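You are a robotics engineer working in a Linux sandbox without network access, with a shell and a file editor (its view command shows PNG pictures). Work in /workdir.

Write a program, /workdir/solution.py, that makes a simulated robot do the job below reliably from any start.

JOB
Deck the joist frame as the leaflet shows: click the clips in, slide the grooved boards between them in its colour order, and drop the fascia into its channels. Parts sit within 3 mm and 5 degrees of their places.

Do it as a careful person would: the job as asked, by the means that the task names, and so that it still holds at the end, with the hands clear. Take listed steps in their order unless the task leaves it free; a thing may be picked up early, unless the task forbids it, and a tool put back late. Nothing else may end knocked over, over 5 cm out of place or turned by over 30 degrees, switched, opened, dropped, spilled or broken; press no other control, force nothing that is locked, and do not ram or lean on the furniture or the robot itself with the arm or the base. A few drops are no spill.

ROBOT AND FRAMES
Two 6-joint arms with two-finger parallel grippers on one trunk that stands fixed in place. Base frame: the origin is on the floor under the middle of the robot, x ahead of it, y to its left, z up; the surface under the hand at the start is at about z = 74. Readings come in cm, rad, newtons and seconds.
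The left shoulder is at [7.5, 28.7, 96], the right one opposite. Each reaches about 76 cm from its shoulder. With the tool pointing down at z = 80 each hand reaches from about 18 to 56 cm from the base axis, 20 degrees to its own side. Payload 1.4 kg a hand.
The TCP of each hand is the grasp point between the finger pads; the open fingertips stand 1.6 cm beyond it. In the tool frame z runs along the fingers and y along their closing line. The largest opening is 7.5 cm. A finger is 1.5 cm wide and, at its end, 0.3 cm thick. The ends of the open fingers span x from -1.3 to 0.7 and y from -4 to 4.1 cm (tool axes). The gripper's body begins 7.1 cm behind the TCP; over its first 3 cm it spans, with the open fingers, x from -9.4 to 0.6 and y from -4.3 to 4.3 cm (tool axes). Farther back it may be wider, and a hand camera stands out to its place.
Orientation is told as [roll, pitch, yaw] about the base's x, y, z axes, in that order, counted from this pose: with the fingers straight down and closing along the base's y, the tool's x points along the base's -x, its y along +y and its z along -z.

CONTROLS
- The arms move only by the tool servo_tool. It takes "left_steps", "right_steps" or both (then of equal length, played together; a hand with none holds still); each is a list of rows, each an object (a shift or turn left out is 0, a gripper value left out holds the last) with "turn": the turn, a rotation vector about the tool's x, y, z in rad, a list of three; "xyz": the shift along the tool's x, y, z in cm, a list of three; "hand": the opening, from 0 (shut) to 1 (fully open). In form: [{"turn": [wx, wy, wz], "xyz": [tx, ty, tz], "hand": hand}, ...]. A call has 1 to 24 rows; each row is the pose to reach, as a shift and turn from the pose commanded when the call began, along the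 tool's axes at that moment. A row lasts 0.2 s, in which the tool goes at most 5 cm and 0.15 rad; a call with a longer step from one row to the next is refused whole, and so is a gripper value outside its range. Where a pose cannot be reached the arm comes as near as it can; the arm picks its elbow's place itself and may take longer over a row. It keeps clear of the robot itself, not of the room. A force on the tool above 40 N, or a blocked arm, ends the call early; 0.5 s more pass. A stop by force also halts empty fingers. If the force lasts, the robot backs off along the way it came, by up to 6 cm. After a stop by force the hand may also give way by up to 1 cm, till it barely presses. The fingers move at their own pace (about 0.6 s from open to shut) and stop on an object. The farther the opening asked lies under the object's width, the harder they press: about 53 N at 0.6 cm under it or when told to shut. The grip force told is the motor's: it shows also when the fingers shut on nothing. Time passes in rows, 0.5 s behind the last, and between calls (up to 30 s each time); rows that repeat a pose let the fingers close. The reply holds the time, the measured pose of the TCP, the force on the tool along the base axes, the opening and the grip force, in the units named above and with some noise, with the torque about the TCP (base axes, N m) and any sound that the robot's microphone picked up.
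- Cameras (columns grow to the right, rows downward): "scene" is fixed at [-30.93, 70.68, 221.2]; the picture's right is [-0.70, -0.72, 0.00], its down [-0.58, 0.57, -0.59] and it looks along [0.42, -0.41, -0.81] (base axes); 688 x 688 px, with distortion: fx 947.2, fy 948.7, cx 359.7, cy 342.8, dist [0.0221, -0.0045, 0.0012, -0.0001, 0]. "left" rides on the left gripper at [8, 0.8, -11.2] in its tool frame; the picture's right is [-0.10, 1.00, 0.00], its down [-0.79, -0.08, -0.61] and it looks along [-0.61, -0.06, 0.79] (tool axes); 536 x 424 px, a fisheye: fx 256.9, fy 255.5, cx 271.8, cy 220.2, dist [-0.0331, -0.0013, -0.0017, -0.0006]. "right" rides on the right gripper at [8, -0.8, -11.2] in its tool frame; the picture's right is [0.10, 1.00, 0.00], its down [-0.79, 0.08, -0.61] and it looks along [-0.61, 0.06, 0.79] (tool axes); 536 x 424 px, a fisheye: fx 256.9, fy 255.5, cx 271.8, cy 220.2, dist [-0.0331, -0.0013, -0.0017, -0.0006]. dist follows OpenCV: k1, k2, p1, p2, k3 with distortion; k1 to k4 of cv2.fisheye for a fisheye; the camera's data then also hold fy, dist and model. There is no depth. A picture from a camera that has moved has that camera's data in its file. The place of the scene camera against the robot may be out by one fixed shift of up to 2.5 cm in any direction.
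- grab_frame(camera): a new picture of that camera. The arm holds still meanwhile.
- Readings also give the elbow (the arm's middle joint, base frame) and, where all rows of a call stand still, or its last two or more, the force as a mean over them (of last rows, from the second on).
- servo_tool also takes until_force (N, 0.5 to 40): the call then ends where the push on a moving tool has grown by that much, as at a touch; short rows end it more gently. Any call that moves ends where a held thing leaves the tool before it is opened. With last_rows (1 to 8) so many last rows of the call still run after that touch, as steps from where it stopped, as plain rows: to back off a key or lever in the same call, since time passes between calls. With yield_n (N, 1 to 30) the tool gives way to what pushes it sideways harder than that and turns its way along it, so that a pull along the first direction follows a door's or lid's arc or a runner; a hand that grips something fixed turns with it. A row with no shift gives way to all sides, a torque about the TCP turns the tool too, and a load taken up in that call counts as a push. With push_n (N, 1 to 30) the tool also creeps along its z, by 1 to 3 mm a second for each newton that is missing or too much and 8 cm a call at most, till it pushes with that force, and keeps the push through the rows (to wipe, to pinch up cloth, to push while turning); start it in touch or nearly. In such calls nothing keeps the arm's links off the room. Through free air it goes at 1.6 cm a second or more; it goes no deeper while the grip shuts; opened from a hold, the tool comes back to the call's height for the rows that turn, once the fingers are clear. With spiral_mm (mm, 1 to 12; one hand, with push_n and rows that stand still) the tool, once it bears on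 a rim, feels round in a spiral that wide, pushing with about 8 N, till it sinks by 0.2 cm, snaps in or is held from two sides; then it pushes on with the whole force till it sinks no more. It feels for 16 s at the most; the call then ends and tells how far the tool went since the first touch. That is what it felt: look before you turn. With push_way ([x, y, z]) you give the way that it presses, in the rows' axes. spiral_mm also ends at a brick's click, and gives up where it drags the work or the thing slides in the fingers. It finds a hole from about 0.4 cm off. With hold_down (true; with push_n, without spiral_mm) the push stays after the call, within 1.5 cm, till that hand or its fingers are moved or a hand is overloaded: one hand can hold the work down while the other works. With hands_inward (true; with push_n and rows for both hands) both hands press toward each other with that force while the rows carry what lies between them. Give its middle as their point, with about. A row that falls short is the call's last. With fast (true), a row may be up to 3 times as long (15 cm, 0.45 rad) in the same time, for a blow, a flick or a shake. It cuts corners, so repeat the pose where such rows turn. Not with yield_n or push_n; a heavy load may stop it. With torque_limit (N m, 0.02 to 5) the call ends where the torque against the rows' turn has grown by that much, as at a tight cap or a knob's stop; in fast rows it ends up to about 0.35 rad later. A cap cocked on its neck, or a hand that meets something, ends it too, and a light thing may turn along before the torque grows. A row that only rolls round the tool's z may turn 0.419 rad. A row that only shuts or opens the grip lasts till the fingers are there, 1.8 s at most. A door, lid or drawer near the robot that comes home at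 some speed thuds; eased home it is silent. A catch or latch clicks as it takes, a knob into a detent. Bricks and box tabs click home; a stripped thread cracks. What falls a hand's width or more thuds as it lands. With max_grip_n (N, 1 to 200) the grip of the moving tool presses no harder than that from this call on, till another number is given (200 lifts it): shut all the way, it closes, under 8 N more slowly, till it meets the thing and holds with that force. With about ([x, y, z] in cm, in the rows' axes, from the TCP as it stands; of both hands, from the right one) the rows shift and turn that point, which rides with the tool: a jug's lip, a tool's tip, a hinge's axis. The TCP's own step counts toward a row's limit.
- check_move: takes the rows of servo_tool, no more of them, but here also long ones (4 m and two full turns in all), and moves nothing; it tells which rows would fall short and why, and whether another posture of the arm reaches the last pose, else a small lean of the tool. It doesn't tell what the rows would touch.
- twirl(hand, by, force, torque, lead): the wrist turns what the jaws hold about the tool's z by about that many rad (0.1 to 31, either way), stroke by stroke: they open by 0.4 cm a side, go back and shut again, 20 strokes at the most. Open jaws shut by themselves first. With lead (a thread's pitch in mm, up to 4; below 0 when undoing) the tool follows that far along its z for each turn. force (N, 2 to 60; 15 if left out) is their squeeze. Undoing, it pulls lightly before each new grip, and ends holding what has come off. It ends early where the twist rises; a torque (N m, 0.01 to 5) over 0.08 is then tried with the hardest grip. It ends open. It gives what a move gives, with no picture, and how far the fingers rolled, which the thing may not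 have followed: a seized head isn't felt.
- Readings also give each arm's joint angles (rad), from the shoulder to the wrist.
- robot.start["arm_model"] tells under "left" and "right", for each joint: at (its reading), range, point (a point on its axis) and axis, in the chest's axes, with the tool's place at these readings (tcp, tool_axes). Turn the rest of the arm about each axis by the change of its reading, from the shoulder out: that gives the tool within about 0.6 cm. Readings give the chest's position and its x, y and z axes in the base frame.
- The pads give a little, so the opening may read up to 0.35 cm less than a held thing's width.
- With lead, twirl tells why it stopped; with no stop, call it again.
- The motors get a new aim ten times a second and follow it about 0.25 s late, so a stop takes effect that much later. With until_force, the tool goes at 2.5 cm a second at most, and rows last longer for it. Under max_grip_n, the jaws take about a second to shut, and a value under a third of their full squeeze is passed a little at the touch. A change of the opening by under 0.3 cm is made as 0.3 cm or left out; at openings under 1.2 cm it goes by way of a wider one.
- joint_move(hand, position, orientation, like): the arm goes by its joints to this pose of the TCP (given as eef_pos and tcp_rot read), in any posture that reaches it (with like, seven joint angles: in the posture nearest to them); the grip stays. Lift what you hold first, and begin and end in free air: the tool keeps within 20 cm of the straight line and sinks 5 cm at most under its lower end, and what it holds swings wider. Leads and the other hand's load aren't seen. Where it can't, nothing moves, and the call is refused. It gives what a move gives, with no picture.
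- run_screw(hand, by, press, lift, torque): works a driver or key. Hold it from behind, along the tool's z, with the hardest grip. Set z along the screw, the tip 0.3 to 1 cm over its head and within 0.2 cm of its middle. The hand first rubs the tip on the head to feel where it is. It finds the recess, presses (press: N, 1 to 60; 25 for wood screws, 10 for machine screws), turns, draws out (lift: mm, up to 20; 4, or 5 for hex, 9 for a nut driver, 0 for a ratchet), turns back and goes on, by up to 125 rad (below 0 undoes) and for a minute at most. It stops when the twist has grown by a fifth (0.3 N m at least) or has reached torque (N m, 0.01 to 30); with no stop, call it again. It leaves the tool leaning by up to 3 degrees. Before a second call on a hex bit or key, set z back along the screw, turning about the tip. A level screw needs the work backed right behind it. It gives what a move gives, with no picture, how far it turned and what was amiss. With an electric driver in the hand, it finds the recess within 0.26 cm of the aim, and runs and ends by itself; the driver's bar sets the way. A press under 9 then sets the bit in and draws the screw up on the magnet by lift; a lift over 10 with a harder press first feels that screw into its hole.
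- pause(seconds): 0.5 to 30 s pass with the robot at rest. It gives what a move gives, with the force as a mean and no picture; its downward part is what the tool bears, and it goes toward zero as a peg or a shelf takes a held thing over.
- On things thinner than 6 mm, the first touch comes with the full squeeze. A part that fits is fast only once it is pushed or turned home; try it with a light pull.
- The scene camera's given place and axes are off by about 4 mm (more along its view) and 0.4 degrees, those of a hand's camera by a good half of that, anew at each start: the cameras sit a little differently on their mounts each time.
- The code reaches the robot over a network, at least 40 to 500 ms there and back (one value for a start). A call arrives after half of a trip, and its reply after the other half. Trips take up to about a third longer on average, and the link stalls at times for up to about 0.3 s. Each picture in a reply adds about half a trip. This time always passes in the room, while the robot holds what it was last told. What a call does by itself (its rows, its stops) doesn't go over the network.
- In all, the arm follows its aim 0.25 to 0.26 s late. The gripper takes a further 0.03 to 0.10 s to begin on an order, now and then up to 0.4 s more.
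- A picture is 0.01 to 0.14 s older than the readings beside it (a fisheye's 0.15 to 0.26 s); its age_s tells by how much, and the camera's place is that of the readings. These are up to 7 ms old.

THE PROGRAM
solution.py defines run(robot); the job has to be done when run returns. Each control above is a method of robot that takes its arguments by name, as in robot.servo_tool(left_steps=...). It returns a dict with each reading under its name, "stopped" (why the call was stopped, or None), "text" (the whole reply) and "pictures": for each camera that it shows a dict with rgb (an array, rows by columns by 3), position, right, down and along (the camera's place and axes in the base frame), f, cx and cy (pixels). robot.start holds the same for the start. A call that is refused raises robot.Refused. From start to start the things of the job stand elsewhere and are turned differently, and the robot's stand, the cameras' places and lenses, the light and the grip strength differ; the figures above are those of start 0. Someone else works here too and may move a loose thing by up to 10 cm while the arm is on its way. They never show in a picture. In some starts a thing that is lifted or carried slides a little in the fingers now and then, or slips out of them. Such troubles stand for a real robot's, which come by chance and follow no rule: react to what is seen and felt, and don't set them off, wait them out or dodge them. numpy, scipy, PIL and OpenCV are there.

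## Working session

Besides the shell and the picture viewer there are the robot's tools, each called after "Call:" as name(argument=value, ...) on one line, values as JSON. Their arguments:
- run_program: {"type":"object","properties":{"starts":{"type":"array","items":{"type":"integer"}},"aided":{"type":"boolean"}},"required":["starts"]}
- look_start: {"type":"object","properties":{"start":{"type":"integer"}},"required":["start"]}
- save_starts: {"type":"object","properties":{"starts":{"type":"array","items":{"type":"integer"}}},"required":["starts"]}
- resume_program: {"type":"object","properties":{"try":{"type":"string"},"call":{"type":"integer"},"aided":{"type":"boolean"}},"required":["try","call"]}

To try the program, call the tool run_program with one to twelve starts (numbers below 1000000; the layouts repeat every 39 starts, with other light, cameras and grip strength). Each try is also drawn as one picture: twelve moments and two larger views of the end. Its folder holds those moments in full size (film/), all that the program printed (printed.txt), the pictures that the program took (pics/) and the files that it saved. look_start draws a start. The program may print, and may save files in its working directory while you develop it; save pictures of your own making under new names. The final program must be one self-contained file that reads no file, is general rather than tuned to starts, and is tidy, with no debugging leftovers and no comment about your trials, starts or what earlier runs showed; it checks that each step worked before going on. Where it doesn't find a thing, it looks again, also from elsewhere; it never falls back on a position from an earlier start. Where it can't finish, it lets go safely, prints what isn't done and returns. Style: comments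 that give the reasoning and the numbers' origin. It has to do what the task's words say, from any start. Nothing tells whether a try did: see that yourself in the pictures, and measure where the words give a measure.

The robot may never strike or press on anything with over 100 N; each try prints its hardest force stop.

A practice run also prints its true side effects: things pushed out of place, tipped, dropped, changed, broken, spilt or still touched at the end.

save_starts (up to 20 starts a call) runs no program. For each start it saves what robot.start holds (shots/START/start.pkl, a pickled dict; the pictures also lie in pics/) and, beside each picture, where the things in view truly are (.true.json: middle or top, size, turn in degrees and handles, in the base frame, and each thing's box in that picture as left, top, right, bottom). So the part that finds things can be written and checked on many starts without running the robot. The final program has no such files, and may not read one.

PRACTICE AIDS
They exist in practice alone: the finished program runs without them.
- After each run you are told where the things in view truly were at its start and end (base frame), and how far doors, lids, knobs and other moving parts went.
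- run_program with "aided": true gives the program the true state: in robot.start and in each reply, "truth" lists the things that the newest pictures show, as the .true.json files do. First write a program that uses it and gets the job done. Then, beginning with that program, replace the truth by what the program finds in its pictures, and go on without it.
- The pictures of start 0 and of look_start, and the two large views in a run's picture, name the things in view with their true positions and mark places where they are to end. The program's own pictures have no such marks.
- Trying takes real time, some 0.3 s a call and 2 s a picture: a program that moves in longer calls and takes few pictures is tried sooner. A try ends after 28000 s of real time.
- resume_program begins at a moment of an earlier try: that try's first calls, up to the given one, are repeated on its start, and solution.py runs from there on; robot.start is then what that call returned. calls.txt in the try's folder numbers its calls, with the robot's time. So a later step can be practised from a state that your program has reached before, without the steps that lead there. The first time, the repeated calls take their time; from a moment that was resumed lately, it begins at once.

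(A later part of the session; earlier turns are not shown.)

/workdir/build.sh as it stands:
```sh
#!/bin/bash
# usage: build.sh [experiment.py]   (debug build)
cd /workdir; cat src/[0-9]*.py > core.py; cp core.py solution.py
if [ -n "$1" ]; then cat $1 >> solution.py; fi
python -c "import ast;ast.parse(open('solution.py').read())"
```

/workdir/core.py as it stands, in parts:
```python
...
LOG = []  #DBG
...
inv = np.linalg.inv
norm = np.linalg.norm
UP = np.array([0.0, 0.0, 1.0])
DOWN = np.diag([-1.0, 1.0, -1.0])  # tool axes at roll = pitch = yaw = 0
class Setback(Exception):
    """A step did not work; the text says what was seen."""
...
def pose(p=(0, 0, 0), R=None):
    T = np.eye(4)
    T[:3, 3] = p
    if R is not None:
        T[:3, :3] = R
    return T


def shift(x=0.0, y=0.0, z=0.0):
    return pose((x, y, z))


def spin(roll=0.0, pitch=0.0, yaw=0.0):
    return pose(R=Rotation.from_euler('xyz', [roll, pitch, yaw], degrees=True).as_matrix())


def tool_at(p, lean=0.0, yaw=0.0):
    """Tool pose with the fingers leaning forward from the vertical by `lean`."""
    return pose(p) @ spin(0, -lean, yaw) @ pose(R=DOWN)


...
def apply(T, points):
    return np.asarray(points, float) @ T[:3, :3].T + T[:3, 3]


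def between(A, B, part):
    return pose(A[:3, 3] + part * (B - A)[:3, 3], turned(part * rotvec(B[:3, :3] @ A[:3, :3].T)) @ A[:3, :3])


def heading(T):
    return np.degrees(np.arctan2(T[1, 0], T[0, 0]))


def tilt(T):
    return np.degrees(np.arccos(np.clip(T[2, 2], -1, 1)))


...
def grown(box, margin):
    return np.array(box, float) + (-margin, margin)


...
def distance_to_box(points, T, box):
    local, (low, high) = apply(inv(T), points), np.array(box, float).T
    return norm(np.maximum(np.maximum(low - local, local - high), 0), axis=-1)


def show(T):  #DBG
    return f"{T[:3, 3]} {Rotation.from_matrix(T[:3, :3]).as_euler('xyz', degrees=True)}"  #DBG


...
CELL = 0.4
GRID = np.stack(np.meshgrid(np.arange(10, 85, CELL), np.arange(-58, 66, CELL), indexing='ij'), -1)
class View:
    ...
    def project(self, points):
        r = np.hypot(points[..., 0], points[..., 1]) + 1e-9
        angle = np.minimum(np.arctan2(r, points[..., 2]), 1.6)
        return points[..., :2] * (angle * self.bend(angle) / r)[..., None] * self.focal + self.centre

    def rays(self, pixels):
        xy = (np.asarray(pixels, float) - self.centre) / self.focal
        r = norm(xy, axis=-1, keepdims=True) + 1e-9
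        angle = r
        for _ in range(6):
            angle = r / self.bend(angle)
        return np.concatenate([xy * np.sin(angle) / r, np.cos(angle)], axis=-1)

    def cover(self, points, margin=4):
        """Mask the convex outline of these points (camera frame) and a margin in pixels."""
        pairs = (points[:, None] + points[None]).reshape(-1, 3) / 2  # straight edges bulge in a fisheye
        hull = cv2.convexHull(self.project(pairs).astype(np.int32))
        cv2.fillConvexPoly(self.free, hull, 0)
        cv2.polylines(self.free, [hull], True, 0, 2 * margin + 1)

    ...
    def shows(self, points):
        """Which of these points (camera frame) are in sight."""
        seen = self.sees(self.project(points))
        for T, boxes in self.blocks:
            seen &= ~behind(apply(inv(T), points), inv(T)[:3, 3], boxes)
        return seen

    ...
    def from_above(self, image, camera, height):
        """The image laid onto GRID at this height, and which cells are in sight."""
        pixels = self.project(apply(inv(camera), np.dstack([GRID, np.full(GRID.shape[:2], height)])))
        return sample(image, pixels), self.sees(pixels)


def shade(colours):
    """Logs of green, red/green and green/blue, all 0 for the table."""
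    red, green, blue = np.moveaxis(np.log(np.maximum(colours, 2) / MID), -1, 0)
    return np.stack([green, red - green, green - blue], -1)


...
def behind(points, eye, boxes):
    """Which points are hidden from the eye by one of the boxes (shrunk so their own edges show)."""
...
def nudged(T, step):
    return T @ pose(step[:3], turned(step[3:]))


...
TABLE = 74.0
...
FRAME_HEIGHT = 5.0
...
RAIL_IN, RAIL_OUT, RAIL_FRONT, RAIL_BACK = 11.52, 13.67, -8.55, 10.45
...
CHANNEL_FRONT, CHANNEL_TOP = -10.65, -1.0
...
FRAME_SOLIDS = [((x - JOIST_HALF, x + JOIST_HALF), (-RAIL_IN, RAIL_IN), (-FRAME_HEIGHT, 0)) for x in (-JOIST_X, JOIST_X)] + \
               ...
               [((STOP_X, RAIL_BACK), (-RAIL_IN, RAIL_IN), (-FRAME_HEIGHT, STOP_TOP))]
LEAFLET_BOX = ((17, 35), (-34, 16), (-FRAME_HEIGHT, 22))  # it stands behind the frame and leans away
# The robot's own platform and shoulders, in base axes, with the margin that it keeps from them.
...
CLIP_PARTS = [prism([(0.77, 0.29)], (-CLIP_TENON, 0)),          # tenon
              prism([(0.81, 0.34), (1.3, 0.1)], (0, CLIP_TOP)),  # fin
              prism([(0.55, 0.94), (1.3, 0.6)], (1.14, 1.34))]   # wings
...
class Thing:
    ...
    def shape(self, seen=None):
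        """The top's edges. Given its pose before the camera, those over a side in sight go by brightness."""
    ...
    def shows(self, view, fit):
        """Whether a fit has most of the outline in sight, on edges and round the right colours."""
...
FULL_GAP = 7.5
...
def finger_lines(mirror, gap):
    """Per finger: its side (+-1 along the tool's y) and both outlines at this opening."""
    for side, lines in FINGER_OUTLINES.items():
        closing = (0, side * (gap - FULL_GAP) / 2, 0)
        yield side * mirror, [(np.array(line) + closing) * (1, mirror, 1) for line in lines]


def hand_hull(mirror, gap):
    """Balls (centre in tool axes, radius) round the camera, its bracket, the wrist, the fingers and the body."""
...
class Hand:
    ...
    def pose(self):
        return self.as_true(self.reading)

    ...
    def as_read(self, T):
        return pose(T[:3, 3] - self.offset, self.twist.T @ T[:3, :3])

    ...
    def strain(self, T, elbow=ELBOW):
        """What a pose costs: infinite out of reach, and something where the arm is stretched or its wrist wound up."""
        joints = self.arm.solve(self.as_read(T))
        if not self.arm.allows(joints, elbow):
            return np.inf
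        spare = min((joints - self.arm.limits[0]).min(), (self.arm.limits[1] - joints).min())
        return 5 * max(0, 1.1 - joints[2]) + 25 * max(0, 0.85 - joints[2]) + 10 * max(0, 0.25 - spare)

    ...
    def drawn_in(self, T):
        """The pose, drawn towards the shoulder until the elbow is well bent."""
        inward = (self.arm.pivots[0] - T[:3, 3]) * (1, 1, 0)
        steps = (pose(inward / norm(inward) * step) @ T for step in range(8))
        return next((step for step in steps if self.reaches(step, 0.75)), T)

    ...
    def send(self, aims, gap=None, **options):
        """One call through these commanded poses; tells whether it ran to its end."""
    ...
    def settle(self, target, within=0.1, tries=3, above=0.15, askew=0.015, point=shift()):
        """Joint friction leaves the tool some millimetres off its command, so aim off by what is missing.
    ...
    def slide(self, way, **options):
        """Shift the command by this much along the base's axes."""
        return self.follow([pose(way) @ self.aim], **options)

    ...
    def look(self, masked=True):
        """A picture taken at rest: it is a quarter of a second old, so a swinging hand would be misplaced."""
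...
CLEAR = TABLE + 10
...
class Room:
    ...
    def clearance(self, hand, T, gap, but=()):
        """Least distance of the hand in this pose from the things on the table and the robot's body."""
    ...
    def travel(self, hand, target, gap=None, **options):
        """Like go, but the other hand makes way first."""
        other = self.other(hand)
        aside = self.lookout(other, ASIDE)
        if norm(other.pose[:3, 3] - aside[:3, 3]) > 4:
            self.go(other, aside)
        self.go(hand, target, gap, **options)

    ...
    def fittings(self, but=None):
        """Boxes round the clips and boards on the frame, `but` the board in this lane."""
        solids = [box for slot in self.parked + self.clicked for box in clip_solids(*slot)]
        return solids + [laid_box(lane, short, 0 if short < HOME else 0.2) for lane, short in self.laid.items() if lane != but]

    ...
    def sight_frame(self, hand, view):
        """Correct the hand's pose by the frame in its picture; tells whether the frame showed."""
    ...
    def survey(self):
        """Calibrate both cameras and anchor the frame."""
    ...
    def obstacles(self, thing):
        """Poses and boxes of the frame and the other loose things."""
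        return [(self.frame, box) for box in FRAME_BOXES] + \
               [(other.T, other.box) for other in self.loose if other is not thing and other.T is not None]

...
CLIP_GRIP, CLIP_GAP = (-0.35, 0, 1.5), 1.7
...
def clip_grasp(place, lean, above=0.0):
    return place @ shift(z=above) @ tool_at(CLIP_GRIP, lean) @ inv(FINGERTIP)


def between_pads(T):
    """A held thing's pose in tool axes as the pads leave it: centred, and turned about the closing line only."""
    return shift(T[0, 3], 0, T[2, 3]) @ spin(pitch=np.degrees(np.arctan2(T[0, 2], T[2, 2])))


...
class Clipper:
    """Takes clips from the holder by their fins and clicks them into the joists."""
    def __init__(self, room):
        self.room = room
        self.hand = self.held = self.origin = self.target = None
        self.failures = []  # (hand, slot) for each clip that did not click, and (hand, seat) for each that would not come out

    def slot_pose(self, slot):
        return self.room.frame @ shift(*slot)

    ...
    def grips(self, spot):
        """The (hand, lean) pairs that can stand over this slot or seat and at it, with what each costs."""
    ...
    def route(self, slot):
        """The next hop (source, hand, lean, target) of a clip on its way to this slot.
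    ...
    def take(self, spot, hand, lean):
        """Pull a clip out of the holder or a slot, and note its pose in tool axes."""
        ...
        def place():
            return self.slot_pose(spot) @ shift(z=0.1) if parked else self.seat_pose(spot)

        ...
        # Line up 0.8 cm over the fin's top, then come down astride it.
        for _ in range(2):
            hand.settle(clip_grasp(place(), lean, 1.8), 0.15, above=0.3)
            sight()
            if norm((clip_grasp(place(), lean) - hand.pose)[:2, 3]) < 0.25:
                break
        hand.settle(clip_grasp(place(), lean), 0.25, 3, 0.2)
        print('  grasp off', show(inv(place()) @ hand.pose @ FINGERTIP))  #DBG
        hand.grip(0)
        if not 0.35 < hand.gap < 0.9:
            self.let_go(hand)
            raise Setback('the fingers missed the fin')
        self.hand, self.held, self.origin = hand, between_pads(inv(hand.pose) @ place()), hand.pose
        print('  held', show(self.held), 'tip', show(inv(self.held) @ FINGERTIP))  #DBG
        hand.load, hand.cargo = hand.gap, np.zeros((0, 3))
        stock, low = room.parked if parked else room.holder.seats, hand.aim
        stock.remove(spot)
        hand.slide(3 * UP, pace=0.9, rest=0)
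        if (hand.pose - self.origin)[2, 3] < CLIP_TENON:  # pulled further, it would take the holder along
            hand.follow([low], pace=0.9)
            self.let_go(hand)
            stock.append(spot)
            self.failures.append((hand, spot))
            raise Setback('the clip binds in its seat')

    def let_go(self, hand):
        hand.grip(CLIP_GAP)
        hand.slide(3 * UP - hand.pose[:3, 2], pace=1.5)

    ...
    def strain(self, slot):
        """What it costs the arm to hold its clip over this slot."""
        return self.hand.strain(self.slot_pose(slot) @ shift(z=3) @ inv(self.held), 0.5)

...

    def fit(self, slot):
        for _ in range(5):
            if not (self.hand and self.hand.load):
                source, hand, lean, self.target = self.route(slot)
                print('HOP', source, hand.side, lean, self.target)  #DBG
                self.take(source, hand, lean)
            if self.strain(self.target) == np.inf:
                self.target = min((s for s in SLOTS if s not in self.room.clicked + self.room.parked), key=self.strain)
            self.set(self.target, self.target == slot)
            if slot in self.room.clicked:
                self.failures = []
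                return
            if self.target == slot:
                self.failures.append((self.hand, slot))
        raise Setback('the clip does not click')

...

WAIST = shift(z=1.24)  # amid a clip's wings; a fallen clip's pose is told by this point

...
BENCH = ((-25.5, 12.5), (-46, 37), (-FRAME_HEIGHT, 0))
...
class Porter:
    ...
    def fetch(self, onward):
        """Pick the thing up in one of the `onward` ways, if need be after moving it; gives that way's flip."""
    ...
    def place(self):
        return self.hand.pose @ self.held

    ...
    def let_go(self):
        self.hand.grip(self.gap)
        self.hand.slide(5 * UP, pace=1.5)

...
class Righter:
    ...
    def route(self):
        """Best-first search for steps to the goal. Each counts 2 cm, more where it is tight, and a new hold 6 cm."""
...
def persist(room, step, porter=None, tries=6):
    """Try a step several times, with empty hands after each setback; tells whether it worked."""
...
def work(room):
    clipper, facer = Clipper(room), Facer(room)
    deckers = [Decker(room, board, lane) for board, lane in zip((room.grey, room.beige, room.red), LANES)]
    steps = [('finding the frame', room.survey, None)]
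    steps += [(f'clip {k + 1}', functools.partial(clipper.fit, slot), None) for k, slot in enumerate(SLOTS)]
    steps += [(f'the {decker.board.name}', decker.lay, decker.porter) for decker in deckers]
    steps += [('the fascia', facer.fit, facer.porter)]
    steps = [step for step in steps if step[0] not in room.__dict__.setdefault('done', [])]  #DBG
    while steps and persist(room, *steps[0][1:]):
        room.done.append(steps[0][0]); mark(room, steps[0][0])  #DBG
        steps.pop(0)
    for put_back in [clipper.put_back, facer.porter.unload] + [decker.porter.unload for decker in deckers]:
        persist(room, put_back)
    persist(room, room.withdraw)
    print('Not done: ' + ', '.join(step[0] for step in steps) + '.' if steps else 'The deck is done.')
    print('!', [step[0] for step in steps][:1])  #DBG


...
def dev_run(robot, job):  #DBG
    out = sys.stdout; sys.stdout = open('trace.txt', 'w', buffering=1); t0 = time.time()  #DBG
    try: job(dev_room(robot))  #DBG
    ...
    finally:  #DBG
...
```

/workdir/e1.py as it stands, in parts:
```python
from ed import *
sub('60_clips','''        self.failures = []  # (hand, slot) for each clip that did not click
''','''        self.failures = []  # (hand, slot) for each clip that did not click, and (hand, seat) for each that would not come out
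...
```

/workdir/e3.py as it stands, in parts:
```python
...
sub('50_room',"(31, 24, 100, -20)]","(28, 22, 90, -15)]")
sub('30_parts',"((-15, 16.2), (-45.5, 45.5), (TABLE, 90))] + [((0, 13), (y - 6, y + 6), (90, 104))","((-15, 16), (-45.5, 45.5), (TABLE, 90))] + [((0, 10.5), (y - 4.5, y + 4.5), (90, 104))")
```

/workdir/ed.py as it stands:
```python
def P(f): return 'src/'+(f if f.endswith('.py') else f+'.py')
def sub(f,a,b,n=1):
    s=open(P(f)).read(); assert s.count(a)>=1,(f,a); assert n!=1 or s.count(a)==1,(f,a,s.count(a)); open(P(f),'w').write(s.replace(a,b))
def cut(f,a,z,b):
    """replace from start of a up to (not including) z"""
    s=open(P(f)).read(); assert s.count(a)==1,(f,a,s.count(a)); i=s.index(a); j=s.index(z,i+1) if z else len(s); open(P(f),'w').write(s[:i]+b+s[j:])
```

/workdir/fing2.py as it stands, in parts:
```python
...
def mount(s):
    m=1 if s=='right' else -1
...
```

```bash
cd /workdir && cat > src/62_strays.py <<'E'
# ---------------------------------------------------------------------------
# A clip that has fallen
# ---------------------------------------------------------------------------

WAIST = shift(z=1.24)  # amid a clip's wings; a fallen clip's pose is told by this point
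CLIP_POINTS = np.vstack(CLIP_PARTS) - WAIST[:3, 3]
PINCH = shift(-0.2, 0, 1.1)  # where the pads hold a waist, 7 mm from their tips (tool axes)
# A clip rests upright, flat on its tenon and a wing's tip, or on an end.
RESTS = [spin(), spin(roll=74), spin(roll=-74), spin(pitch=90), spin(pitch=-90)]


def clip_colour(view):
    """Log brightness, and how far each pixel has a clip's colour: dark, and less yellow than wood in the shade."""
    green, red, yellow = np.moveaxis(cv2.GaussianBlur(shade(view.colour), (0, 0), 0.8), -1, 0)
    yellow = yellow - 0.3 * np.maximum(-1.2 - green, 0)  # its darkest sides take on the wood's glow
    return green, np.clip((-0.3 - green) / 0.25, 0, 1) * np.clip((0.32 - yellow) / 0.1, 0, 1) * (red < 0.35)


def dark_spots(sights, within):
    """Places at which each (view, camera) shows a clip's colour, darker than anything 2.6 cm round it; the plainest first."""
    ring = (abs(norm(np.mgrid[-7:8, -7:8], axis=0) - 2.6 / CELL) < 0.6).astype(np.uint8)
    heights = TABLE + np.arange(1, 10, 0.8)
    merits = np.ones((len(heights), *GRID.shape[:2])) * within
    for view, camera in sights:
        image = np.dstack(clip_colour(view)) * view.free[..., None]
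        for merit, height in zip(merits, heights):
            green, own = cv2.split(cv2.GaussianBlur(view.from_above(image, camera, height)[0], (0, 0), 1.3))
            merit *= np.clip(cv2.erode(green, ring) - green, 0, 0.6) * own
    while merits.max() > 0.15 ** len(sights):
        level, *cell = np.unravel_index(merits.argmax(), merits.shape)
        print('   spot', GRID[tuple(cell)], heights[level], merits.max() ** (1 / len(sights)))  #DBG
        yield np.r_[GRID[tuple(cell)], heights[level]]
        merits[:, norm(GRID - GRID[tuple(cell)], axis=2) < 3] = 0


def edge_flux(view, distance):
    """An image whose sum over a region is the length of its outline that lies on steps from black to brighter.

    That is the divergence of the steps' directions. Other colours within the region count against it.
    """
    free = view.shows(distance * view.rays(np.indices(view.free.shape)[::-1].reshape(2, -1).T)).reshape(view.free.shape)
    green, own = clip_colour(view)
    slope = np.array(np.gradient(green))
    slope *= cv2.dilate(own, np.ones((5, 5))) * free / (norm(slope, axis=0) + 0.04)
    return np.gradient(slope[0], axis=0) + np.gradient(slope[1], axis=1) + (0.12 * own - 0.1) * free


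def match_clip(sights, guess, slack):
    """The pose in which a clip's silhouettes best fit these sights, and the share of their outlines that lies on edges.

    Poses are drawn from the slack (cm, degrees), then ever closer round the best ones.
    """
    # What hides a clip is at least its own half length nearer.
    fluxes = [edge_flux(view, norm((guess - camera)[:3, 3]) - 1.5) for view, camera in sights]
    ends = np.cumsum([len(part) for part in CLIP_PARTS])[:-1]
    spread, draw, best = np.repeat([slack[0], np.radians(slack[1])], 3), np.random.default_rng(0).normal, guess[None]
    for most, count, keep in ((np.inf, 4000, 100), (0.3, 2500, 40), (0.15, 1500, 10), (0.07, 800, 4), (0.03, 400, 1)):  # cm and rad
        steps = draw(size=(count, 6)) * np.minimum(spread, most)
        tries = np.vstack([best, [nudged(T, step) for T, step in zip(itertools.cycle(best), steps)]])
        merits, outlines = np.zeros((2, len(tries)))
        for (view, camera), flux in zip(sights, fluxes):
            seen = inv(camera) @ tries
            pixels = view.project(CLIP_POINTS @ seen[:, :3, :3].transpose(0, 2, 1) + seen[:, None, :3, 3])
            for k, flat in enumerate(np.clip(np.round(pixels), 0, np.array(flux.shape[::-1]) - 1).astype(np.int32)):
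                (left, top), (right, bottom) = flat.min(0), flat.max(0) + 1
                mask = np.zeros((bottom - top, right - left), np.uint8)
                for part in np.split(flat - (left, top), ends):
                    cv2.fillConvexPoly(mask, cv2.convexHull(part), 1)
                merits[k] += (mask * flux[top:bottom, left:right]).sum()
                outlines[k] += cv2.arcLength(cv2.convexHull(flat), True) + 1
        order = np.argsort(-merits)[:keep]
        best = tries[order]
    print(f'   match {merits[order[0]] / outlines[order[0]]:.2f} {show(best[0])} tilt {tilt(best[0]):.0f}')  #DBG
    LOG[-1].setdefault('fits', []).append((best[0], [camera for _, camera in sights]))  #DBG
    return best[0], merits[order[0]] / outlines[order[0]]


def cheapest(options, extra, bound=np.inf):
    """Of (cost, *option) tuples, the cheapest with its `extra` added. That is slow to reckon, but never negative."""
    best = (bound, None)
    for cost, *option in sorted(options, key=lambda option: option[0]):
        if cost < best[0]:
            best = min(best, (cost + extra(*option), option), key=lambda pair: pair[0])
    return best


def awkwardness(tool):
    """What this attitude of the hand costs close over the table: beyond these leans its body or its camera touches."""
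    lean = np.degrees(np.arctan2(-tool[2, 0], -tool[2, 2]))
    return abs(lean - 15) / 20 if -45 < lean < 49 and abs(tool[2, 1]) < 0.35 else np.inf


class Gleaner:
    """Finds a fallen clip, stands it up on the table by its waist if need be, and takes it by its fin."""

    def __init__(self, room):
        self.room = room
        self.spot = None                # about where the clip is
        self.grips = {}                 # the (hand, lean) pairs that can set it, with their costs
        self.hand = self.held = None    # while it is held by its waist
        self.barred = []                # (hand, tool pose) that did not get hold of it

    def sight(self, hand):
        room, view = self.room, hand.look()
        room.sight_frame(hand, view)
        to_camera = inv(hand.camera)
        standing = [room.frame @ shift(*slot) for slot in room.parked + room.clicked]
        standing += [room.holder.T @ shift(*seat) for seat in room.holder.seats if room.holder.T is not None]
        for T, part in itertools.product(standing, CLIP_PARTS[1:]):
            view.cover(apply(to_camera @ T, part), 3)
        view.blocks = [(to_camera @ room.frame, [grown(box, 0.15) for box in FRAME_SOLIDS])]
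        LOG[-1].update(camera=hand.camera, free=view.free.copy(), frame=room.frame)  #DBG
        return view, hand.camera

    def leeway_cost(self, hand, T, gap):
        """What a pose costs the arm, and more the nearer the hand comes to anything; between the joists it may reach down."""
        cost, room, T = hand.strain(T), self.room, shift(z=0.7) @ T  # lifted off what the clip lies on
        if cost == np.inf:
            return cost
        edges = [np.linspace(a, b, 6) for _, lines in finger_lines(hand.mirror, gap) for line in lines for a, b in zip(line, line[1:])]
        balls = np.vstack([hand_hull(hand.mirror, gap), np.pad(np.vstack(edges), ((0, 0), (0, 1)))])
        centres = apply(T, balls[:, :3])
        gaps = [distance_to_box(centres, room.frame, box) for box in FRAME_SOLIDS + CHANNEL_BOXES + room.fittings()]
        spare = min((np.vstack([*gaps, centres[:, 2] - TABLE]) - balls[:, 3]).min(), room.clearance(hand, T, gap, ['frame']))
        return cost + 5 * max(0, 1 - spare) if spare > 0.2 else np.inf

    def overlook(self, spot):
        """Two sights of this spot, 8 cm apart and from where the frame hides least of the table round it."""
        room, options = self.room, []
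        floor = apply(inv(room.frame), [(spot[0] + x, spot[1] + y, TABLE + 1) for x in range(-3, 4) for y in (-3, 0, 3)])
        floor = floor[~behind(floor, floor.mean(0) + 1000 * UP, FRAME_SOLIDS)]
        for hand, lean, yaw in itertools.product(room.hands, (-10, 5, 20, 35, 48), range(-90, 91, 30)):
            # The spot is then 24 cm from the camera, and clear of the fingers in its picture.
            tools = [tool_at(spot, lean, yaw) @ inv(pose(hand.mount[:3, 3] + (-4, aside, 24))) for aside in (-4, 4)]
            hidden = sum(behind(floor, (inv(room.frame) @ T @ hand.mount)[:3, 3], FRAME_SOLIDS).sum() for T in tools) / (len(floor) + 1)
            options.append((15 * hidden + abs(lean) / 20 + abs(yaw) / 60 + 0.05 * hand.mirror * spot[1], hand, tools))
        cost, option = cheapest(options, lambda hand, tools: sum(
            hand.strain(T) if room.clearance(hand, T, FULL_GAP) > 2 else np.inf for T in tools))
        if option is None:
            return []
        print('OVERLOOK', spot, cost, option[0].side, show(option[1][0] @ pose(R=DOWN)))  #DBG
        return [room.travel(option[0], T, FULL_GAP) or self.sight(option[0]) for T in option[1]]

    def locate(self):
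        """The clip's pose. It is sought where it fell, then between the joists and all round the frame."""
        room = self.room
        within = distance_to_box(np.dstack([GRID, np.full(GRID.shape[:2], TABLE)]), room.frame, grown(BENCH, 3)) == 0
        elsewhere = [(0, -6), (0, 6), (-17, 0), (-15, -24), (2, -24), (-5, -40), (-15, 24), (2, 24)]
        spots = [self.spot, *sorted(apply(room.frame, [(x, y, 1 - FRAME_HEIGHT) for x, y in elsewhere]), key=lambda p: norm(p - self.spot))]
        for spot in spots:
            for _ in range(2):  # what shows at the pictures' edges gets a closer look
                sights = self.overlook(spot)
                found = itertools.islice(dark_spots(sights, within), 4 if sights else 0)
                T, share = max((match_clip(sights, pose(p), (0.6, 180)) for p in found), key=lambda fit: fit[1], default=(None, 0))
                if share > 0.45 and norm((T[:3, 3] - spot)[:2]) < 7:
                    return T
                if share < 0.25:
                    break
                spot = T[:3, 3]
        raise Setback('the fallen clip is nowhere to be seen')

    def pinch(self, T, bound=np.inf):
        """The cost and the (hand, tool pose, opening) of the best hold on a clip in this pose.

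        By its fin it can go to its slot. Each time that it has to be set down before that counts 10.
        """
        room, options = self.room, []
        for ((hand, lean), cost), flip in itertools.product(self.grips.items() if tilt(T) < 40 else (), (0, 180)):
            options.append((cost + 5 * abs(T[2, 1]), hand, clip_grasp(T @ inv(WAIST) @ spin(yaw=flip), lean), CLIP_GAP))
        # Its ends are 2.6 cm apart and its wings' tips 1.9 cm. Met askew, it turns between the pads as they shut.
        yaws = [(heading(T @ spin(yaw=turn)) + 90, gap, 0) for turn, gap in ((0, 4), (90, 3.3), (180, 4), (270, 3.3))
                if abs((T @ spin(yaw=turn))[2, 0]) < 0.35]
        yaws += [(heading(room.frame) + yaw, 5.2, 15) for yaw in range(-90, 91, 30)]
        for hand, (yaw, gap, askew), lean in itertools.product(room.hands, yaws, (-40, -30, -15, 0, 10, 20, 30, 40, 47)):
            tool = tool_at(T[:3, 3], lean, yaw) @ inv(PINCH)
            options.append((10 + awkwardness(tool) + max(askew, min(10, awkwardness(inv(T) @ tool))), hand, tool, gap))

        def extra(hand, tool, gap):
            tried = sum(other is hand and norm((before - tool)[:3]) < 1.5 for other, before in self.barred)
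            cost = self.leeway_cost(hand, tool, gap) + 8 * tried
            return cost + hand.strain(shift(z=5) @ tool) / 2 if cost < np.inf else cost

        return cheapest(options, extra, bound)

    def pick(self, T, hand, tool, gap):
        """Take the clip, steering by its picture wherever that shows it, and note its pose in tool axes."""
        self.barred.append((hand, tool))
        hold, high = inv(T) @ tool, max(4, CLEAR - tool[2, 3])
        self.room.travel(hand, hand.drawn_in(shift(z=high) @ tool), gap)
        for above, slack in ((high, 1.2), (2.5, 0.5), (2.5, 0.3)):
            hand.settle(shift(z=above) @ T @ hold, 0.25, 2, 0.4)
            seen, share = match_clip([self.sight(hand)], T, (slack, 5))
            if share > 0.45:
                T = pose(seen[:3, 3], T[:3, :3])
        hand.settle(T @ hold, 0.2, 3, 0.2)
        hand.grip(0)
        if not 0.35 < hand.gap < (0.9 if gap == CLIP_GAP else 4.4):
            hand.grip(gap)
            hand.slide(high * UP, pace=1.5)
            raise Setback('the fingers missed the fallen clip')
        self.hand, self.held = hand, inv(hand.pose) @ T
        hand.load, hand.cargo = min(hand.gap, 0.6), np.zeros((0, 3))  # it may yet turn and leave the fingers closer
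        hand.slide(high * UP, pace=1.5)
        self.sight_held((0.4, 30 if gap > 5 else 6))

    def sight_held(self, slack):
        hand = self.hand
        sights = [self.sight(hand)]
        T, share = match_clip(sights, hand.pose @ self.held, slack)
        if share > 0.25:  # the fingers hide much of it
            self.held = inv(hand.pose) @ T

    def unload(self):
        """Set a clip that is held by its waist on the free table, in the pose from which it is easiest to go on."""
        room, hand = self.room, self.hand
        if not (hand and hand.load):
            return
        spots = apply(room.frame, [(x, y, -FRAME_HEIGHT) for x in range(-22, 12, 4) for y in range(-36, 37, 4)])
        spots = spots[np.min([distance_to_box(spots, *obstacle) for obstacle in room.obstacles(None)], 0) > 5]
        rests = [(awkwardness(rest @ inv(self.held)) + 10 * (tilt(rest) > 0), rest) for rest in RESTS]
        rests.append((20, pose(R=(tool_at((0, 0, 0), 20) @ self.held)[:3, :3])))  # held askew, it has to settle by itself
        options = [(cost + 0.05 * norm(spot - room.frame[:3, 3]), shift(*spot[:2], TABLE - apply(rest, CLIP_POINTS)[:, 2].min()) @ spin(yaw=yaw) @ rest)
                   for cost, rest in rests if cost < np.inf for spot in spots for yaw in range(0, 360, 30)]

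        def extra(T):
            cost = self.leeway_cost(hand, T @ inv(self.held), hand.gap + 1.4)
            cost += hand.strain(shift(z=5) @ T @ inv(self.held)) / 2 if cost < np.inf else 0
            return cost + max(0, self.pinch(T, 20)[0] - 12 * (tilt(T) > 1) - 1) if cost < np.inf else cost

        cost, option = cheapest(options, extra)
        if option is None:
            raise Setback('there is no room to set the clip down')
        T, self.spot, self.barred = option[0], option[0][:3, 3], []
        print('PUT', cost, show(inv(room.frame) @ T), '|', show(T @ inv(self.held) @ pose(R=DOWN)))  #DBG
        room.travel(hand, shift(z=4) @ T @ inv(self.held))
        self.sight_held((0.1, 3))
        hand.settle(shift(z=1) @ T @ inv(self.held), 0.5, 3, 0.3, 0.03, self.held)
        hand.slide(((T - hand.pose @ self.held)[2, 3] - 0.5) * UP, pace=0.4)
        hand.grip(hand.gap + 1.4)
        hand.slide(5 * UP, pace=1)

    def recover(self, grips):
        """Gives the hand that ends up holding the clip by its fin, and the clip's pose in its axes."""
        self.grips = grips
        for _ in range(5):
            T = self.locate()
            self.spot, (cost, hold) = T[:3, 3], self.pinch(T)
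            if hold is None:
                raise Setback('no hand gets at the fallen clip')
            print('!GLEAN', apply(inv(self.room.frame), T[:3, 3]).round(), round(tilt(T)), round(cost), hold[0].side, hold[2], Rotation.from_matrix(hold[1][:3, :3] @ DOWN).as_euler('xyz', True).round())  #DBG
            self.pick(T, *hold)
            if hold[2] == CLIP_GAP:
                self.hand = None
                return hold[0], between_pads(self.held @ inv(WAIST))
            self.unload()
        raise Setback('the fallen clip does not stay upright')


E
python - <<'E'
from ed import *
sub('30_parts',"LEAFLET_BOX =","CHANNEL_BOXES = [((CHANNEL_FRONT, RAIL_FRONT), y, (-FRAME_HEIGHT, CHANNEL_TOP)) for y in ((-RAIL_OUT, -RAIL_IN), (RAIL_IN, RAIL_OUT))]\nLEAFLET_BOX =")
sub('60_clips',"""        self.failures = []  # (hand, slot)""","""        self.gleaner, self.patience = Gleaner(room), 0
        self.failures = []  # (hand, slot)""")
sub('60_clips',"""            self.let_go(hand)
            raise Setback('the fingers missed the fin')
        self.hand, self.held, self.origin = hand, between_pads(inv(hand.pose) @ place()), hand.pose
""","""            self.let_go(hand)
            raise Setback('the fingers missed the fin')
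        self.held, self.origin = between_pads(inv(hand.pose) @ place()), hand.pose
""")
sub('60_clips',"""        hand.grip(0)
        if not 0.35""","""        hand.grip(0)
        self.hand, stock = hand, room.parked if parked else room.holder.seats
        stock.remove(spot)
        if not 0.35""")
sub('60_clips',"""        stock, low = room.parked if parked else room.holder.seats, hand.aim
        stock.remove(spot)
""","""        low = hand.aim
""")
sub('60_clips',"""    def fit(self, slot):
        for _ in range(5):
            if not (self.hand and self.hand.load):
                source, hand, lean, self.target = self.route(slot)
                print('HOP', source, hand.side, lean, self.target)  #DBG
                self.take(source, hand, lean)
""","""    def fetch(self, slot):
        \"\"\"Get a clip into a hand. A lost one comes first, lest it be in the way; after two setbacks it waits for the last slot.\"\"\"
        room, gleaner = self.room, self.gleaner
        stock = room.parked + room.holder.seats
        if len(stock + room.clicked) < len(SLOTS) and gleaner.spot is None:
            gleaner.spot, self.patience = np.r_[self.hand.pose[:2, 3], TABLE + 1], 2
        if gleaner.spot is not None and (self.patience > 0 or not stock):
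            self.patience, self.hand, grips = self.patience - 1, None, {}
            for free in (s for s in SLOTS if s not in room.clicked + room.parked):
                for grip, cost in self.grips(free).items():
                    grips[grip] = min(grips.get(grip, np.inf), cost + 5 * (free != slot))
            self.hand, self.held, self.origin = gleaner.recover(grips)
            self.target, gleaner.spot = slot, None
        else:
            source, hand, lean, self.target = self.route(slot)
            print('HOP', source, hand.side, lean, self.target)  #DBG
            self.take(source, hand, lean)

    def fit(self, slot):
        for _ in range(5):
            if not (self.hand and self.hand.load):
                self.fetch(slot)
""")
sub('60_clips',"            if self.strain(self.target) == np.inf:\n","            if self.target in self.room.parked or self.strain(self.target) == np.inf:\n")
sub('62_strays','''"""Gives the hand that ends up holding the clip by its fin, and the clip's pose in its axes."""''','''"""Gives the hand that ends up holding the clip by its fin, the clip's pose in its axes, and where it took it."""''')
sub('62_strays',"return hold[0], between_pads(self.held @ inv(WAIST))","return hold[0], between_pads(self.held @ inv(WAIST)), hold[1]")
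sub('85_job',"functools.partial(clipper.fit, slot), None)","functools.partial(clipper.fit, slot), clipper.gleaner)")
sub('85_job',"[clipper.put_back, facer.porter.unload]","[clipper.put_back, clipper.gleaner.unload, facer.porter.unload]")
E
cat > x18.py <<'E'
def drop(c, slot, frac, height):
    room = c.room
    source, hand, lean, target = c.route(slot); c.take(source, hand, lean)
    a = hand.pose; b = c.slot_pose(target) @ shift(z=4.5) @ inv(c.held); b = shift(4 * (frac > .7) * (1 if target[0] < 0 else -1)) @ b
    T = between(a, b, frac); T[2, 3] = height
    before = between(a, b, max(0, frac - .1)); before[2, 3] = height
    room.travel(hand, before, height=height); hand.load = None
    hand.send([hand.as_read(between(before, T, p)) for p in (.25, .5, .75, 1)], 3.5); hand.grip(3.5)
def job(room):
    room.survey(); n = int(os.getcwd().split('_start')[-1]); rng = np.random.default_rng(n); c = Clipper(room)
    for slot, frac in zip(SLOTS[4:], rng.permutation([1, rng.uniform(.4, .9), rng.uniform(0, .3)])):
        try: drop(c, slot, frac, 88 if frac > .3 else rng.uniform(83, 87))
        except Setback as e: print('!drop', e); continue
        c.hand.look(); t0 = room.left.robot.t
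        print('!DROP', [(apply(inv(room.frame), t['centre']).round(), round(t['tilt'])) for t in LOG[-1]['truth'] if t['name'] == 'black deck clip' and min(abs(t['centre'][2] - z) for z in (76.6, 79.6)) + t['tilt'] > .3])
        persist(room, functools.partial(c.fit, slot), c.gleaner, 3)
        print('!->', c.gleaner.spot is None and slot in room.clicked, round(room.left.robot.t - t0))
        if c.gleaner.spot is not None: break
def run(robot): dev_run(robot, job)
E
./build.sh x18.py
```

```text
(no output)
```

Call:
run_program(starts=[300,303,309,313], aided=true)

```text
start 300: the program ran to its end; ended at 293 s after 160 calls; force stops 0; side effects: deck clip0 is still touched; picture: runs/056_start300/film.png
truly, at the start (base frame, cm): grey grooved board middle [58.7, 26.5, 75.2], turned -94.0 degrees; beige grooved board middle [60.8, 36.8, 75.2], turned 91.0 degrees; red grooved board middle [38.5, 34.8, 75.2], turned -37.0 degrees; white fascia board middle [36.8, -16.2, 77.7], turned -95.0 degrees; black deck clip middle [51.6, -15.6, 76.6], turned -110.0 degrees; black deck clip middle [50.3, -19.2, 76.6], turned -110.0 degrees; black deck clip middle [49.1, -22.8, 76.6], turned -110.0 degrees; black deck clip middle [47.8, -26.3, 76.6], turned -110.0 degrees; black deck clip middle [56.3, -17.3, 76.6], turned -110.0 degrees; black deck clip middle [55.1, -20.9, 76.6], turned -110.0 degrees; black deck clip middle [53.8, -24.4, 76.6], turned -110.0 degrees; black deck clip middle [52.5, -28.0, 76.6], turned -110.0 degrees; folded blue t-shirt middle [44.8, -60.2, 77.1], turned -89.0 degrees; folded blue t-shirt middle [45.1, -59.8, 75.0], turned -91.0 degrees; clip holder middle [52.1, -21.8, 75.0], turned -110.0 degrees
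truly, at the end (base frame, cm): grey grooved board middle [58.7, 26.5, 75.2], turned -94.0 degrees; beige grooved board middle [60.8, 36.8, 75.2], turned 91.0 degrees; red grooved board middle [38.5, 34.8, 75.2], turned -37.0 degrees; white fascia board middle [36.8, -16.2, 77.7], turned -95.0 degrees; black deck clip middle [27.8, 45.4, 99.7], turned -84.0 degrees; black deck clip middle [50.2, -19.2, 76.6], turned -109.0 degrees; black deck clip middle [48.9, -22.8, 76.6], turned -109.0 degrees; black deck clip middle [47.7, -26.4, 76.6], turned -109.0 degrees; black deck clip middle [56.1, -17.3, 76.6], turned -109.0 degrees; black deck clip middle [54.9, -20.9, 76.6], turned -109.0 degrees; black deck clip middle [53.7, -24.4, 76.6], turned -109.0 degrees; black deck clip middle [52.4, -28.1, 76.6], turned -109.0 degrees; clip holder middle [51.9, -21.8, 75.0], turned -109.0 degrees; deck leaflet middle [79.5, -2.5, 87.3], turned -85.0 degrees; orange border piece middle [47.2, 53.9, 75.1], turned -1.0 degrees; brown border piece middle [47.2, 60.5, 75.1], turned 1.0 degrees
solution.py:1722: UserWarning: Gimbal lock detected. Setting third angle to zero since it is not possible to uniquely determine all angles.
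  self.unload()
!DROP [(array([-10., -17.,  -4.]), 90)]
!GLEAN [ -9. -17.  -4.] 90 20 right 3.3 [  0. -10. -18.]
!GLEAN [-18.  -0.  -4.] 89 14 left 3.3 [ -0. -47. -89.]
!GLEAN [-19.  -1.  -4.] 91 20 left 3.3 [ -0. -10.  28.]
!GLEAN [-19.  -1.  -4.] 91 15 right 3.3 [  0. -47.  61.]
!GLEAN [-17.   4.  -4.] 90 15 right 3.3 [  0. -47.  60.]
! 211.2 250.3 the fallen clip does not stay upright
!GLEAN [-18.   0.  -3.] 4 1 left 1.7 [  4. -31. -32.]
! 282.7 259.8 the fingers missed the fallen clip
! 288.7 293.0 the clip holder is not where it was
!-> False 266
 48 pics 289s

start 303: the program ran to its end; ended at 1014 s after 495 calls; force stops 2, the hardest at 40 N; side effects: none; picture: runs/056_start303/film.png
truly, at the start (base frame, cm): grey grooved board middle [46.2, 31.5, 75.2], turned -97.0 degrees; beige grooved board middle [50.8, 41.1, 75.2], turned -93.0 degrees; red grooved board middle [32.9, 37.4, 75.2], turned 0.0 degrees; white fascia board middle [23.6, -16.8, 77.7], turned -82.0 degrees; black deck clip middle [35.2, -13.0, 76.6], turned -74.0 degrees; black deck clip middle [36.2, -16.7, 76.6], turned -74.0 degrees; black deck clip middle [37.3, -20.3, 76.6], turned -74.0 degrees; black deck clip middle [38.4, -23.9, 76.6], turned -74.0 degrees; black deck clip middle [40.0, -11.6, 76.6], turned -74.0 degrees; black deck clip middle [41.0, -15.2, 76.6], turned -74.0 degrees; black deck clip middle [42.1, -18.9, 76.6], turned -74.0 degrees; black deck clip middle [43.2, -22.5, 76.6], turned -74.0 degrees; clip holder middle [39.2, -17.8, 75.0], turned -74.0 degrees; deck leaflet middle [68.7, 11.2, 87.3], turned -92.0 degrees; folded blue t-shirt middle [34.8, -55.2, 77.1], turned -89.0 degrees
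truly, at the end (base frame, cm): grey grooved board middle [46.2, 31.5, 75.2], turned -97.0 degrees; beige grooved board middle [50.8, 41.1, 75.2], turned -93.0 degrees; red grooved board middle [32.9, 37.4, 75.2], turned 0.0 degrees; white fascia board middle [21.3, -20.0, 74.8], turned -65.0 degrees; black deck clip middle [38.2, 19.6, 79.6], turned 90.0 degrees; black deck clip middle [38.2, 13.2, 79.6], turned 91.0 degrees; black deck clip middle [16.0, 8.1, 74.8], turned 12.0 degrees; black deck clip middle [38.2, 6.8, 79.6], turned -90.0 degrees; black deck clip middle [39.9, -11.6, 76.6], turned -74.0 degrees; black deck clip middle [40.9, -15.3, 76.6], turned -74.0 degrees; black deck clip middle [41.9, -18.9, 76.6], turned -74.0 degrees; black deck clip middle [43.0, -22.6, 76.6], turned -74.0 degrees; clip holder middle [39.0, -17.8, 75.0], turned -74.0 degrees; deck leaflet middle [68.7, 11.2, 87.3], turned -92.0 degrees; orange border piece middle [37.2, 58.9, 75.1], turned -1.0 degrees; brown border piece middle [37.2, 65.5, 75.1], turned 1.0 degrees
solution.py:1722: UserWarning: Gimbal lock detected. Setting third angle to zero since it is not possible to uniquely determine all angles.
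  self.unload()
!DROP [(array([-10., -15.,  -4.]), 74)]
!GLEAN [-10. -16.  -3.] 87 25 left 5.2 [  0. -10. -90.]
!GLEAN [-18.   1.  -4.] 69 15 left 4 [  0.  30. -90.]
!GLEAN [  7. -20.  -4.] 57 21 right 4 [  0. -10.   3.]
!GLEAN [-18.  -0.  -4.] 70 14 left 4 [ 0. 40. 61.]
!GLEAN [-18.  -9.  -4.] 71 22 left 4 [ 0. 15. 37.]
! 291.1 184.7 the fallen clip does not stay upright
!GLEAN [-18.   4.  -4.] 75 15 left 4 [ 0. 30. 87.]
!GLEAN [-18.   3.  -4.] 69 13 left 4 [ 0. 30. 88.]
!GLEAN [  8. -22.  -4.] 88 22 right 3.3 [  0. -20. -18.]
!GLEAN [-18.  -1.  -4.] 88 16 left 3.3 [  0. -47. -90.]
!GLEAN [-18.   0.  -3.] 3 1 left 1.7 [  3. -23. -93.]
!-> True 528
!DROP [(array([-2., -0., -3.]), 0)]
!GLEAN [-1.  0. -2.] 62 26 left 5.2 [ 0.  0. -0.]
!GLEAN [-18.  -4.  -2.] 2 0 left 1.7 [  -1.  -27. -121.]
!-> True 98
!DROP [(array([-16., -24.,  -4.]), 74)]
!GLEAN [-16. -24.  -4.] 70 22 right 4 [ 0. 15.  9.]
!GLEAN [  7. -23.  -4.] 72 16 right 4 [  0. -30. 119.]
!GLEAN [-18.  -1.  -4.] 71 14 left 4 [   0.   40. -104.]
!GLEAN [-18.  -2.  -4.] 71 22 left 4 [   0.  -10. -144.]
! 888.1 809.1 the fingers missed the fallen clip
!GLEAN [-18.  -2.  -4.] 70 22 left 4 [ 0. 15. 36.]
!GLEAN [-18.   4.  -4.] 70 14 left 4 [ 0. 30. 90.]
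! 971.2 809.1 what the left hand held has slipped out
!-> False 314
 154 pics 921s

start 309: the program ran to its end; ended at 761 s after 385 calls; force stops 1, the hardest at 40 N; side effects: none; picture: runs/056_start309/film.png
truly, at the start (base frame, cm): grey grooved board middle [45.7, 17.4, 75.2], turned -88.0 degrees; beige grooved board middle [51.2, 27.6, 75.2], turned -109.0 degrees; red grooved board middle [30.0, 21.3, 75.2], turned -10.0 degrees; white fascia board middle [24.9, -25.5, 77.7], turned -61.0 degrees; black deck clip middle [41.2, -28.7, 76.6], turned -105.0 degrees; black deck clip middle [40.2, -32.4, 76.6], turned -105.0 degrees; black deck clip middle [39.2, -36.1, 76.6], turned -105.0 degrees; black deck clip middle [38.3, -39.8, 76.6], turned -105.0 degrees; black deck clip middle [46.1, -30.0, 76.6], turned -105.0 degrees; black deck clip middle [45.1, -33.7, 76.6], turned -105.0 degrees; black deck clip middle [44.1, -37.4, 76.6], turned -105.0 degrees; black deck clip middle [43.1, -41.1, 76.6], turned -105.0 degrees; clip holder middle [42.2, -34.9, 75.0], turned -105.0 degrees; deck leaflet middle [66.1, -10.1, 87.3], turned -88.0 degrees; folded blue t-shirt middle [34.7, -70.2, 77.1], turned -89.0 degrees; folded blue t-shirt middle [35.0, -69.8, 75.0], turned -91.0 degrees
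truly, at the end (base frame, cm): grey grooved board middle [45.7, 17.4, 75.2], turned -88.0 degrees; beige grooved board middle [51.2, 27.6, 75.2], turned -109.0 degrees; red grooved board middle [30.0, 21.3, 75.2], turned -10.0 degrees; white fascia board middle [23.7, -25.3, 74.8], turned -77.0 degrees; black deck clip middle [38.2, 4.6, 79.6], turned -90.0 degrees; black deck clip middle [38.2, -1.8, 79.6], turned 90.0 degrees; black deck clip middle [38.2, -8.2, 79.6], turned -90.0 degrees; black deck clip middle [38.2, -39.7, 76.6], turned -105.0 degrees; black deck clip middle [45.9, -30.0, 76.6], turned -105.0 degrees; black deck clip middle [44.9, -33.7, 76.6], turned -105.0 degrees; black deck clip middle [44.0, -37.3, 76.6], turned -105.0 degrees; black deck clip middle [43.0, -41.0, 76.6], turned -105.0 degrees; deck leaflet middle [66.1, -10.1, 87.3], turned -88.0 degrees; clip holder middle [42.0, -34.9, 75.0], turned -105.0 degrees; orange border piece middle [37.2, 43.9, 75.1], turned -1.0 degrees; brown border piece middle [37.2, 57.1, 75.1], turned 1.0 degrees
! 30.8 ['heard: thud']
!DROP [(array([-1.,  5., -3.]), 0)]
!GLEAN [-1.  5. -3.] 2 0 left 1.7 [  2. -24.  -4.]
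! rim
! rim
!-> True 136
!DROP [(array([-14., -24.,  -4.]), 118)]
!GLEAN [-14. -23.  -4.] 55 25 right 5.2 [  0. -10. -90.]
! 98.6 218.1 the fingers missed the fallen clip
!GLEAN [ -0. -17.  -4.] 77 23 right 4 [  0. -20.  10.]
!GLEAN [-18.  -1.  -4.] 79 15 left 4 [ 0. 40. 62.]
!GLEAN [-19.  -1.  -4.] 69 13 left 4 [ 0. 40. 62.]
!GLEAN [-18.   1.  -3.] 4 1 right 1.7 [ -4. -24. 154.]
!-> True 280
!DROP [(array([-15., -18.,  -4.]), 118)]
!GLEAN [-14. -18.  -4.] 121 21 right 4 [  0.   0. -16.]
!GLEAN [-18.  -5.  -4.] 70 14 right 4 [ 0. 30. 89.]
!GLEAN [-20.   1.  -4.] 65 21 left 4 [  0.   0. -56.]
!GLEAN [-18.   0.  -4.] 67 13 left 4 [ 0. 30. 62.]
!GLEAN [-18.   1.  -3.] 1 0 right 1.7 [  0. -24. 144.]
! rim
!-> True 278
 125 pics 670s

start 313: the program ran to its end; ended at 301 s after 126 calls; force stops 0; side effects: none; picture: runs/056_start313/film.png
truly, at the start (base frame, cm): grey grooved board middle [54.5, 26.0, 75.2], turned -96.0 degrees; beige grooved board middle [67.2, 35.1, 75.2], turned -98.0 degrees; red grooved board middle [34.0, 25.9, 75.2], turned -14.0 degrees; white fascia board middle [33.8, -10.9, 77.7], turned -68.0 degrees; black deck clip middle [50.3, -13.5, 76.6], turned -98.0 degrees; black deck clip middle [49.8, -17.2, 76.6], turned -98.0 degrees; black deck clip middle [49.2, -21.0, 76.6], turned -98.0 degrees; black deck clip middle [48.7, -24.8, 76.6], turned -98.0 degrees; black deck clip middle [55.3, -14.2, 76.6], turned -98.0 degrees; black deck clip middle [54.7, -17.9, 76.6], turned -98.0 degrees; black deck clip middle [54.2, -21.7, 76.6], turned -98.0 degrees; black deck clip middle [53.7, -25.5, 76.6], turned -98.0 degrees; folded blue t-shirt middle [44.8, -60.2, 77.1], turned -89.0 degrees; folded blue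 t-shirt middle [45.1, -59.8, 75.0], turned -91.0 degrees
truly, at the end (base frame, cm): grey grooved board middle [54.5, 26.0, 75.2], turned -96.0 degrees; beige grooved board middle [67.2, 35.1, 75.2], turned -98.0 degrees; red grooved board middle [34.0, 25.9, 75.2], turned -14.0 degrees; white fascia board middle [33.8, -10.9, 77.7], turned -68.0 degrees; black deck clip middle [51.6, -4.7, 75.8], turned -93.0 degrees; black deck clip middle [48.2, 14.6, 79.6], turned -90.0 degrees; black deck clip middle [49.1, -21.0, 76.6], turned -97.0 degrees; black deck clip middle [48.6, -24.8, 76.6], turned -97.0 degrees; black deck clip middle [55.0, -14.1, 76.6], turned -97.0 degrees; black deck clip middle [54.5, -17.9, 76.6], turned -96.0 degrees; black deck clip middle [54.0, -21.6, 76.6], turned -97.0 degrees; black deck clip middle [53.6, -25.4, 76.6], turned -97.0 degrees; deck leaflet middle [80.1, 5.6, 87.3], turned -95.0 degrees; folded blue t-shirt middle [44.8, -60.2, 77.1], turned -89.0 degrees; folded blue t-shirt middle [45.1, -59.8, 75.0], turned -91.0 degrees; clip holder middle [51.8, -19.5, 75.0], turned -97.0 degrees
! 34.3 ['heard: thud']
!DROP [(array([ -2., -10.,  -3.]), 0)]
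! 16.8 46.1 no hand gets at the fallen clip
! 192.6 179.4 the fallen clip is nowhere to be seen
! rim
!-> False 265
 47 pics 257s
```

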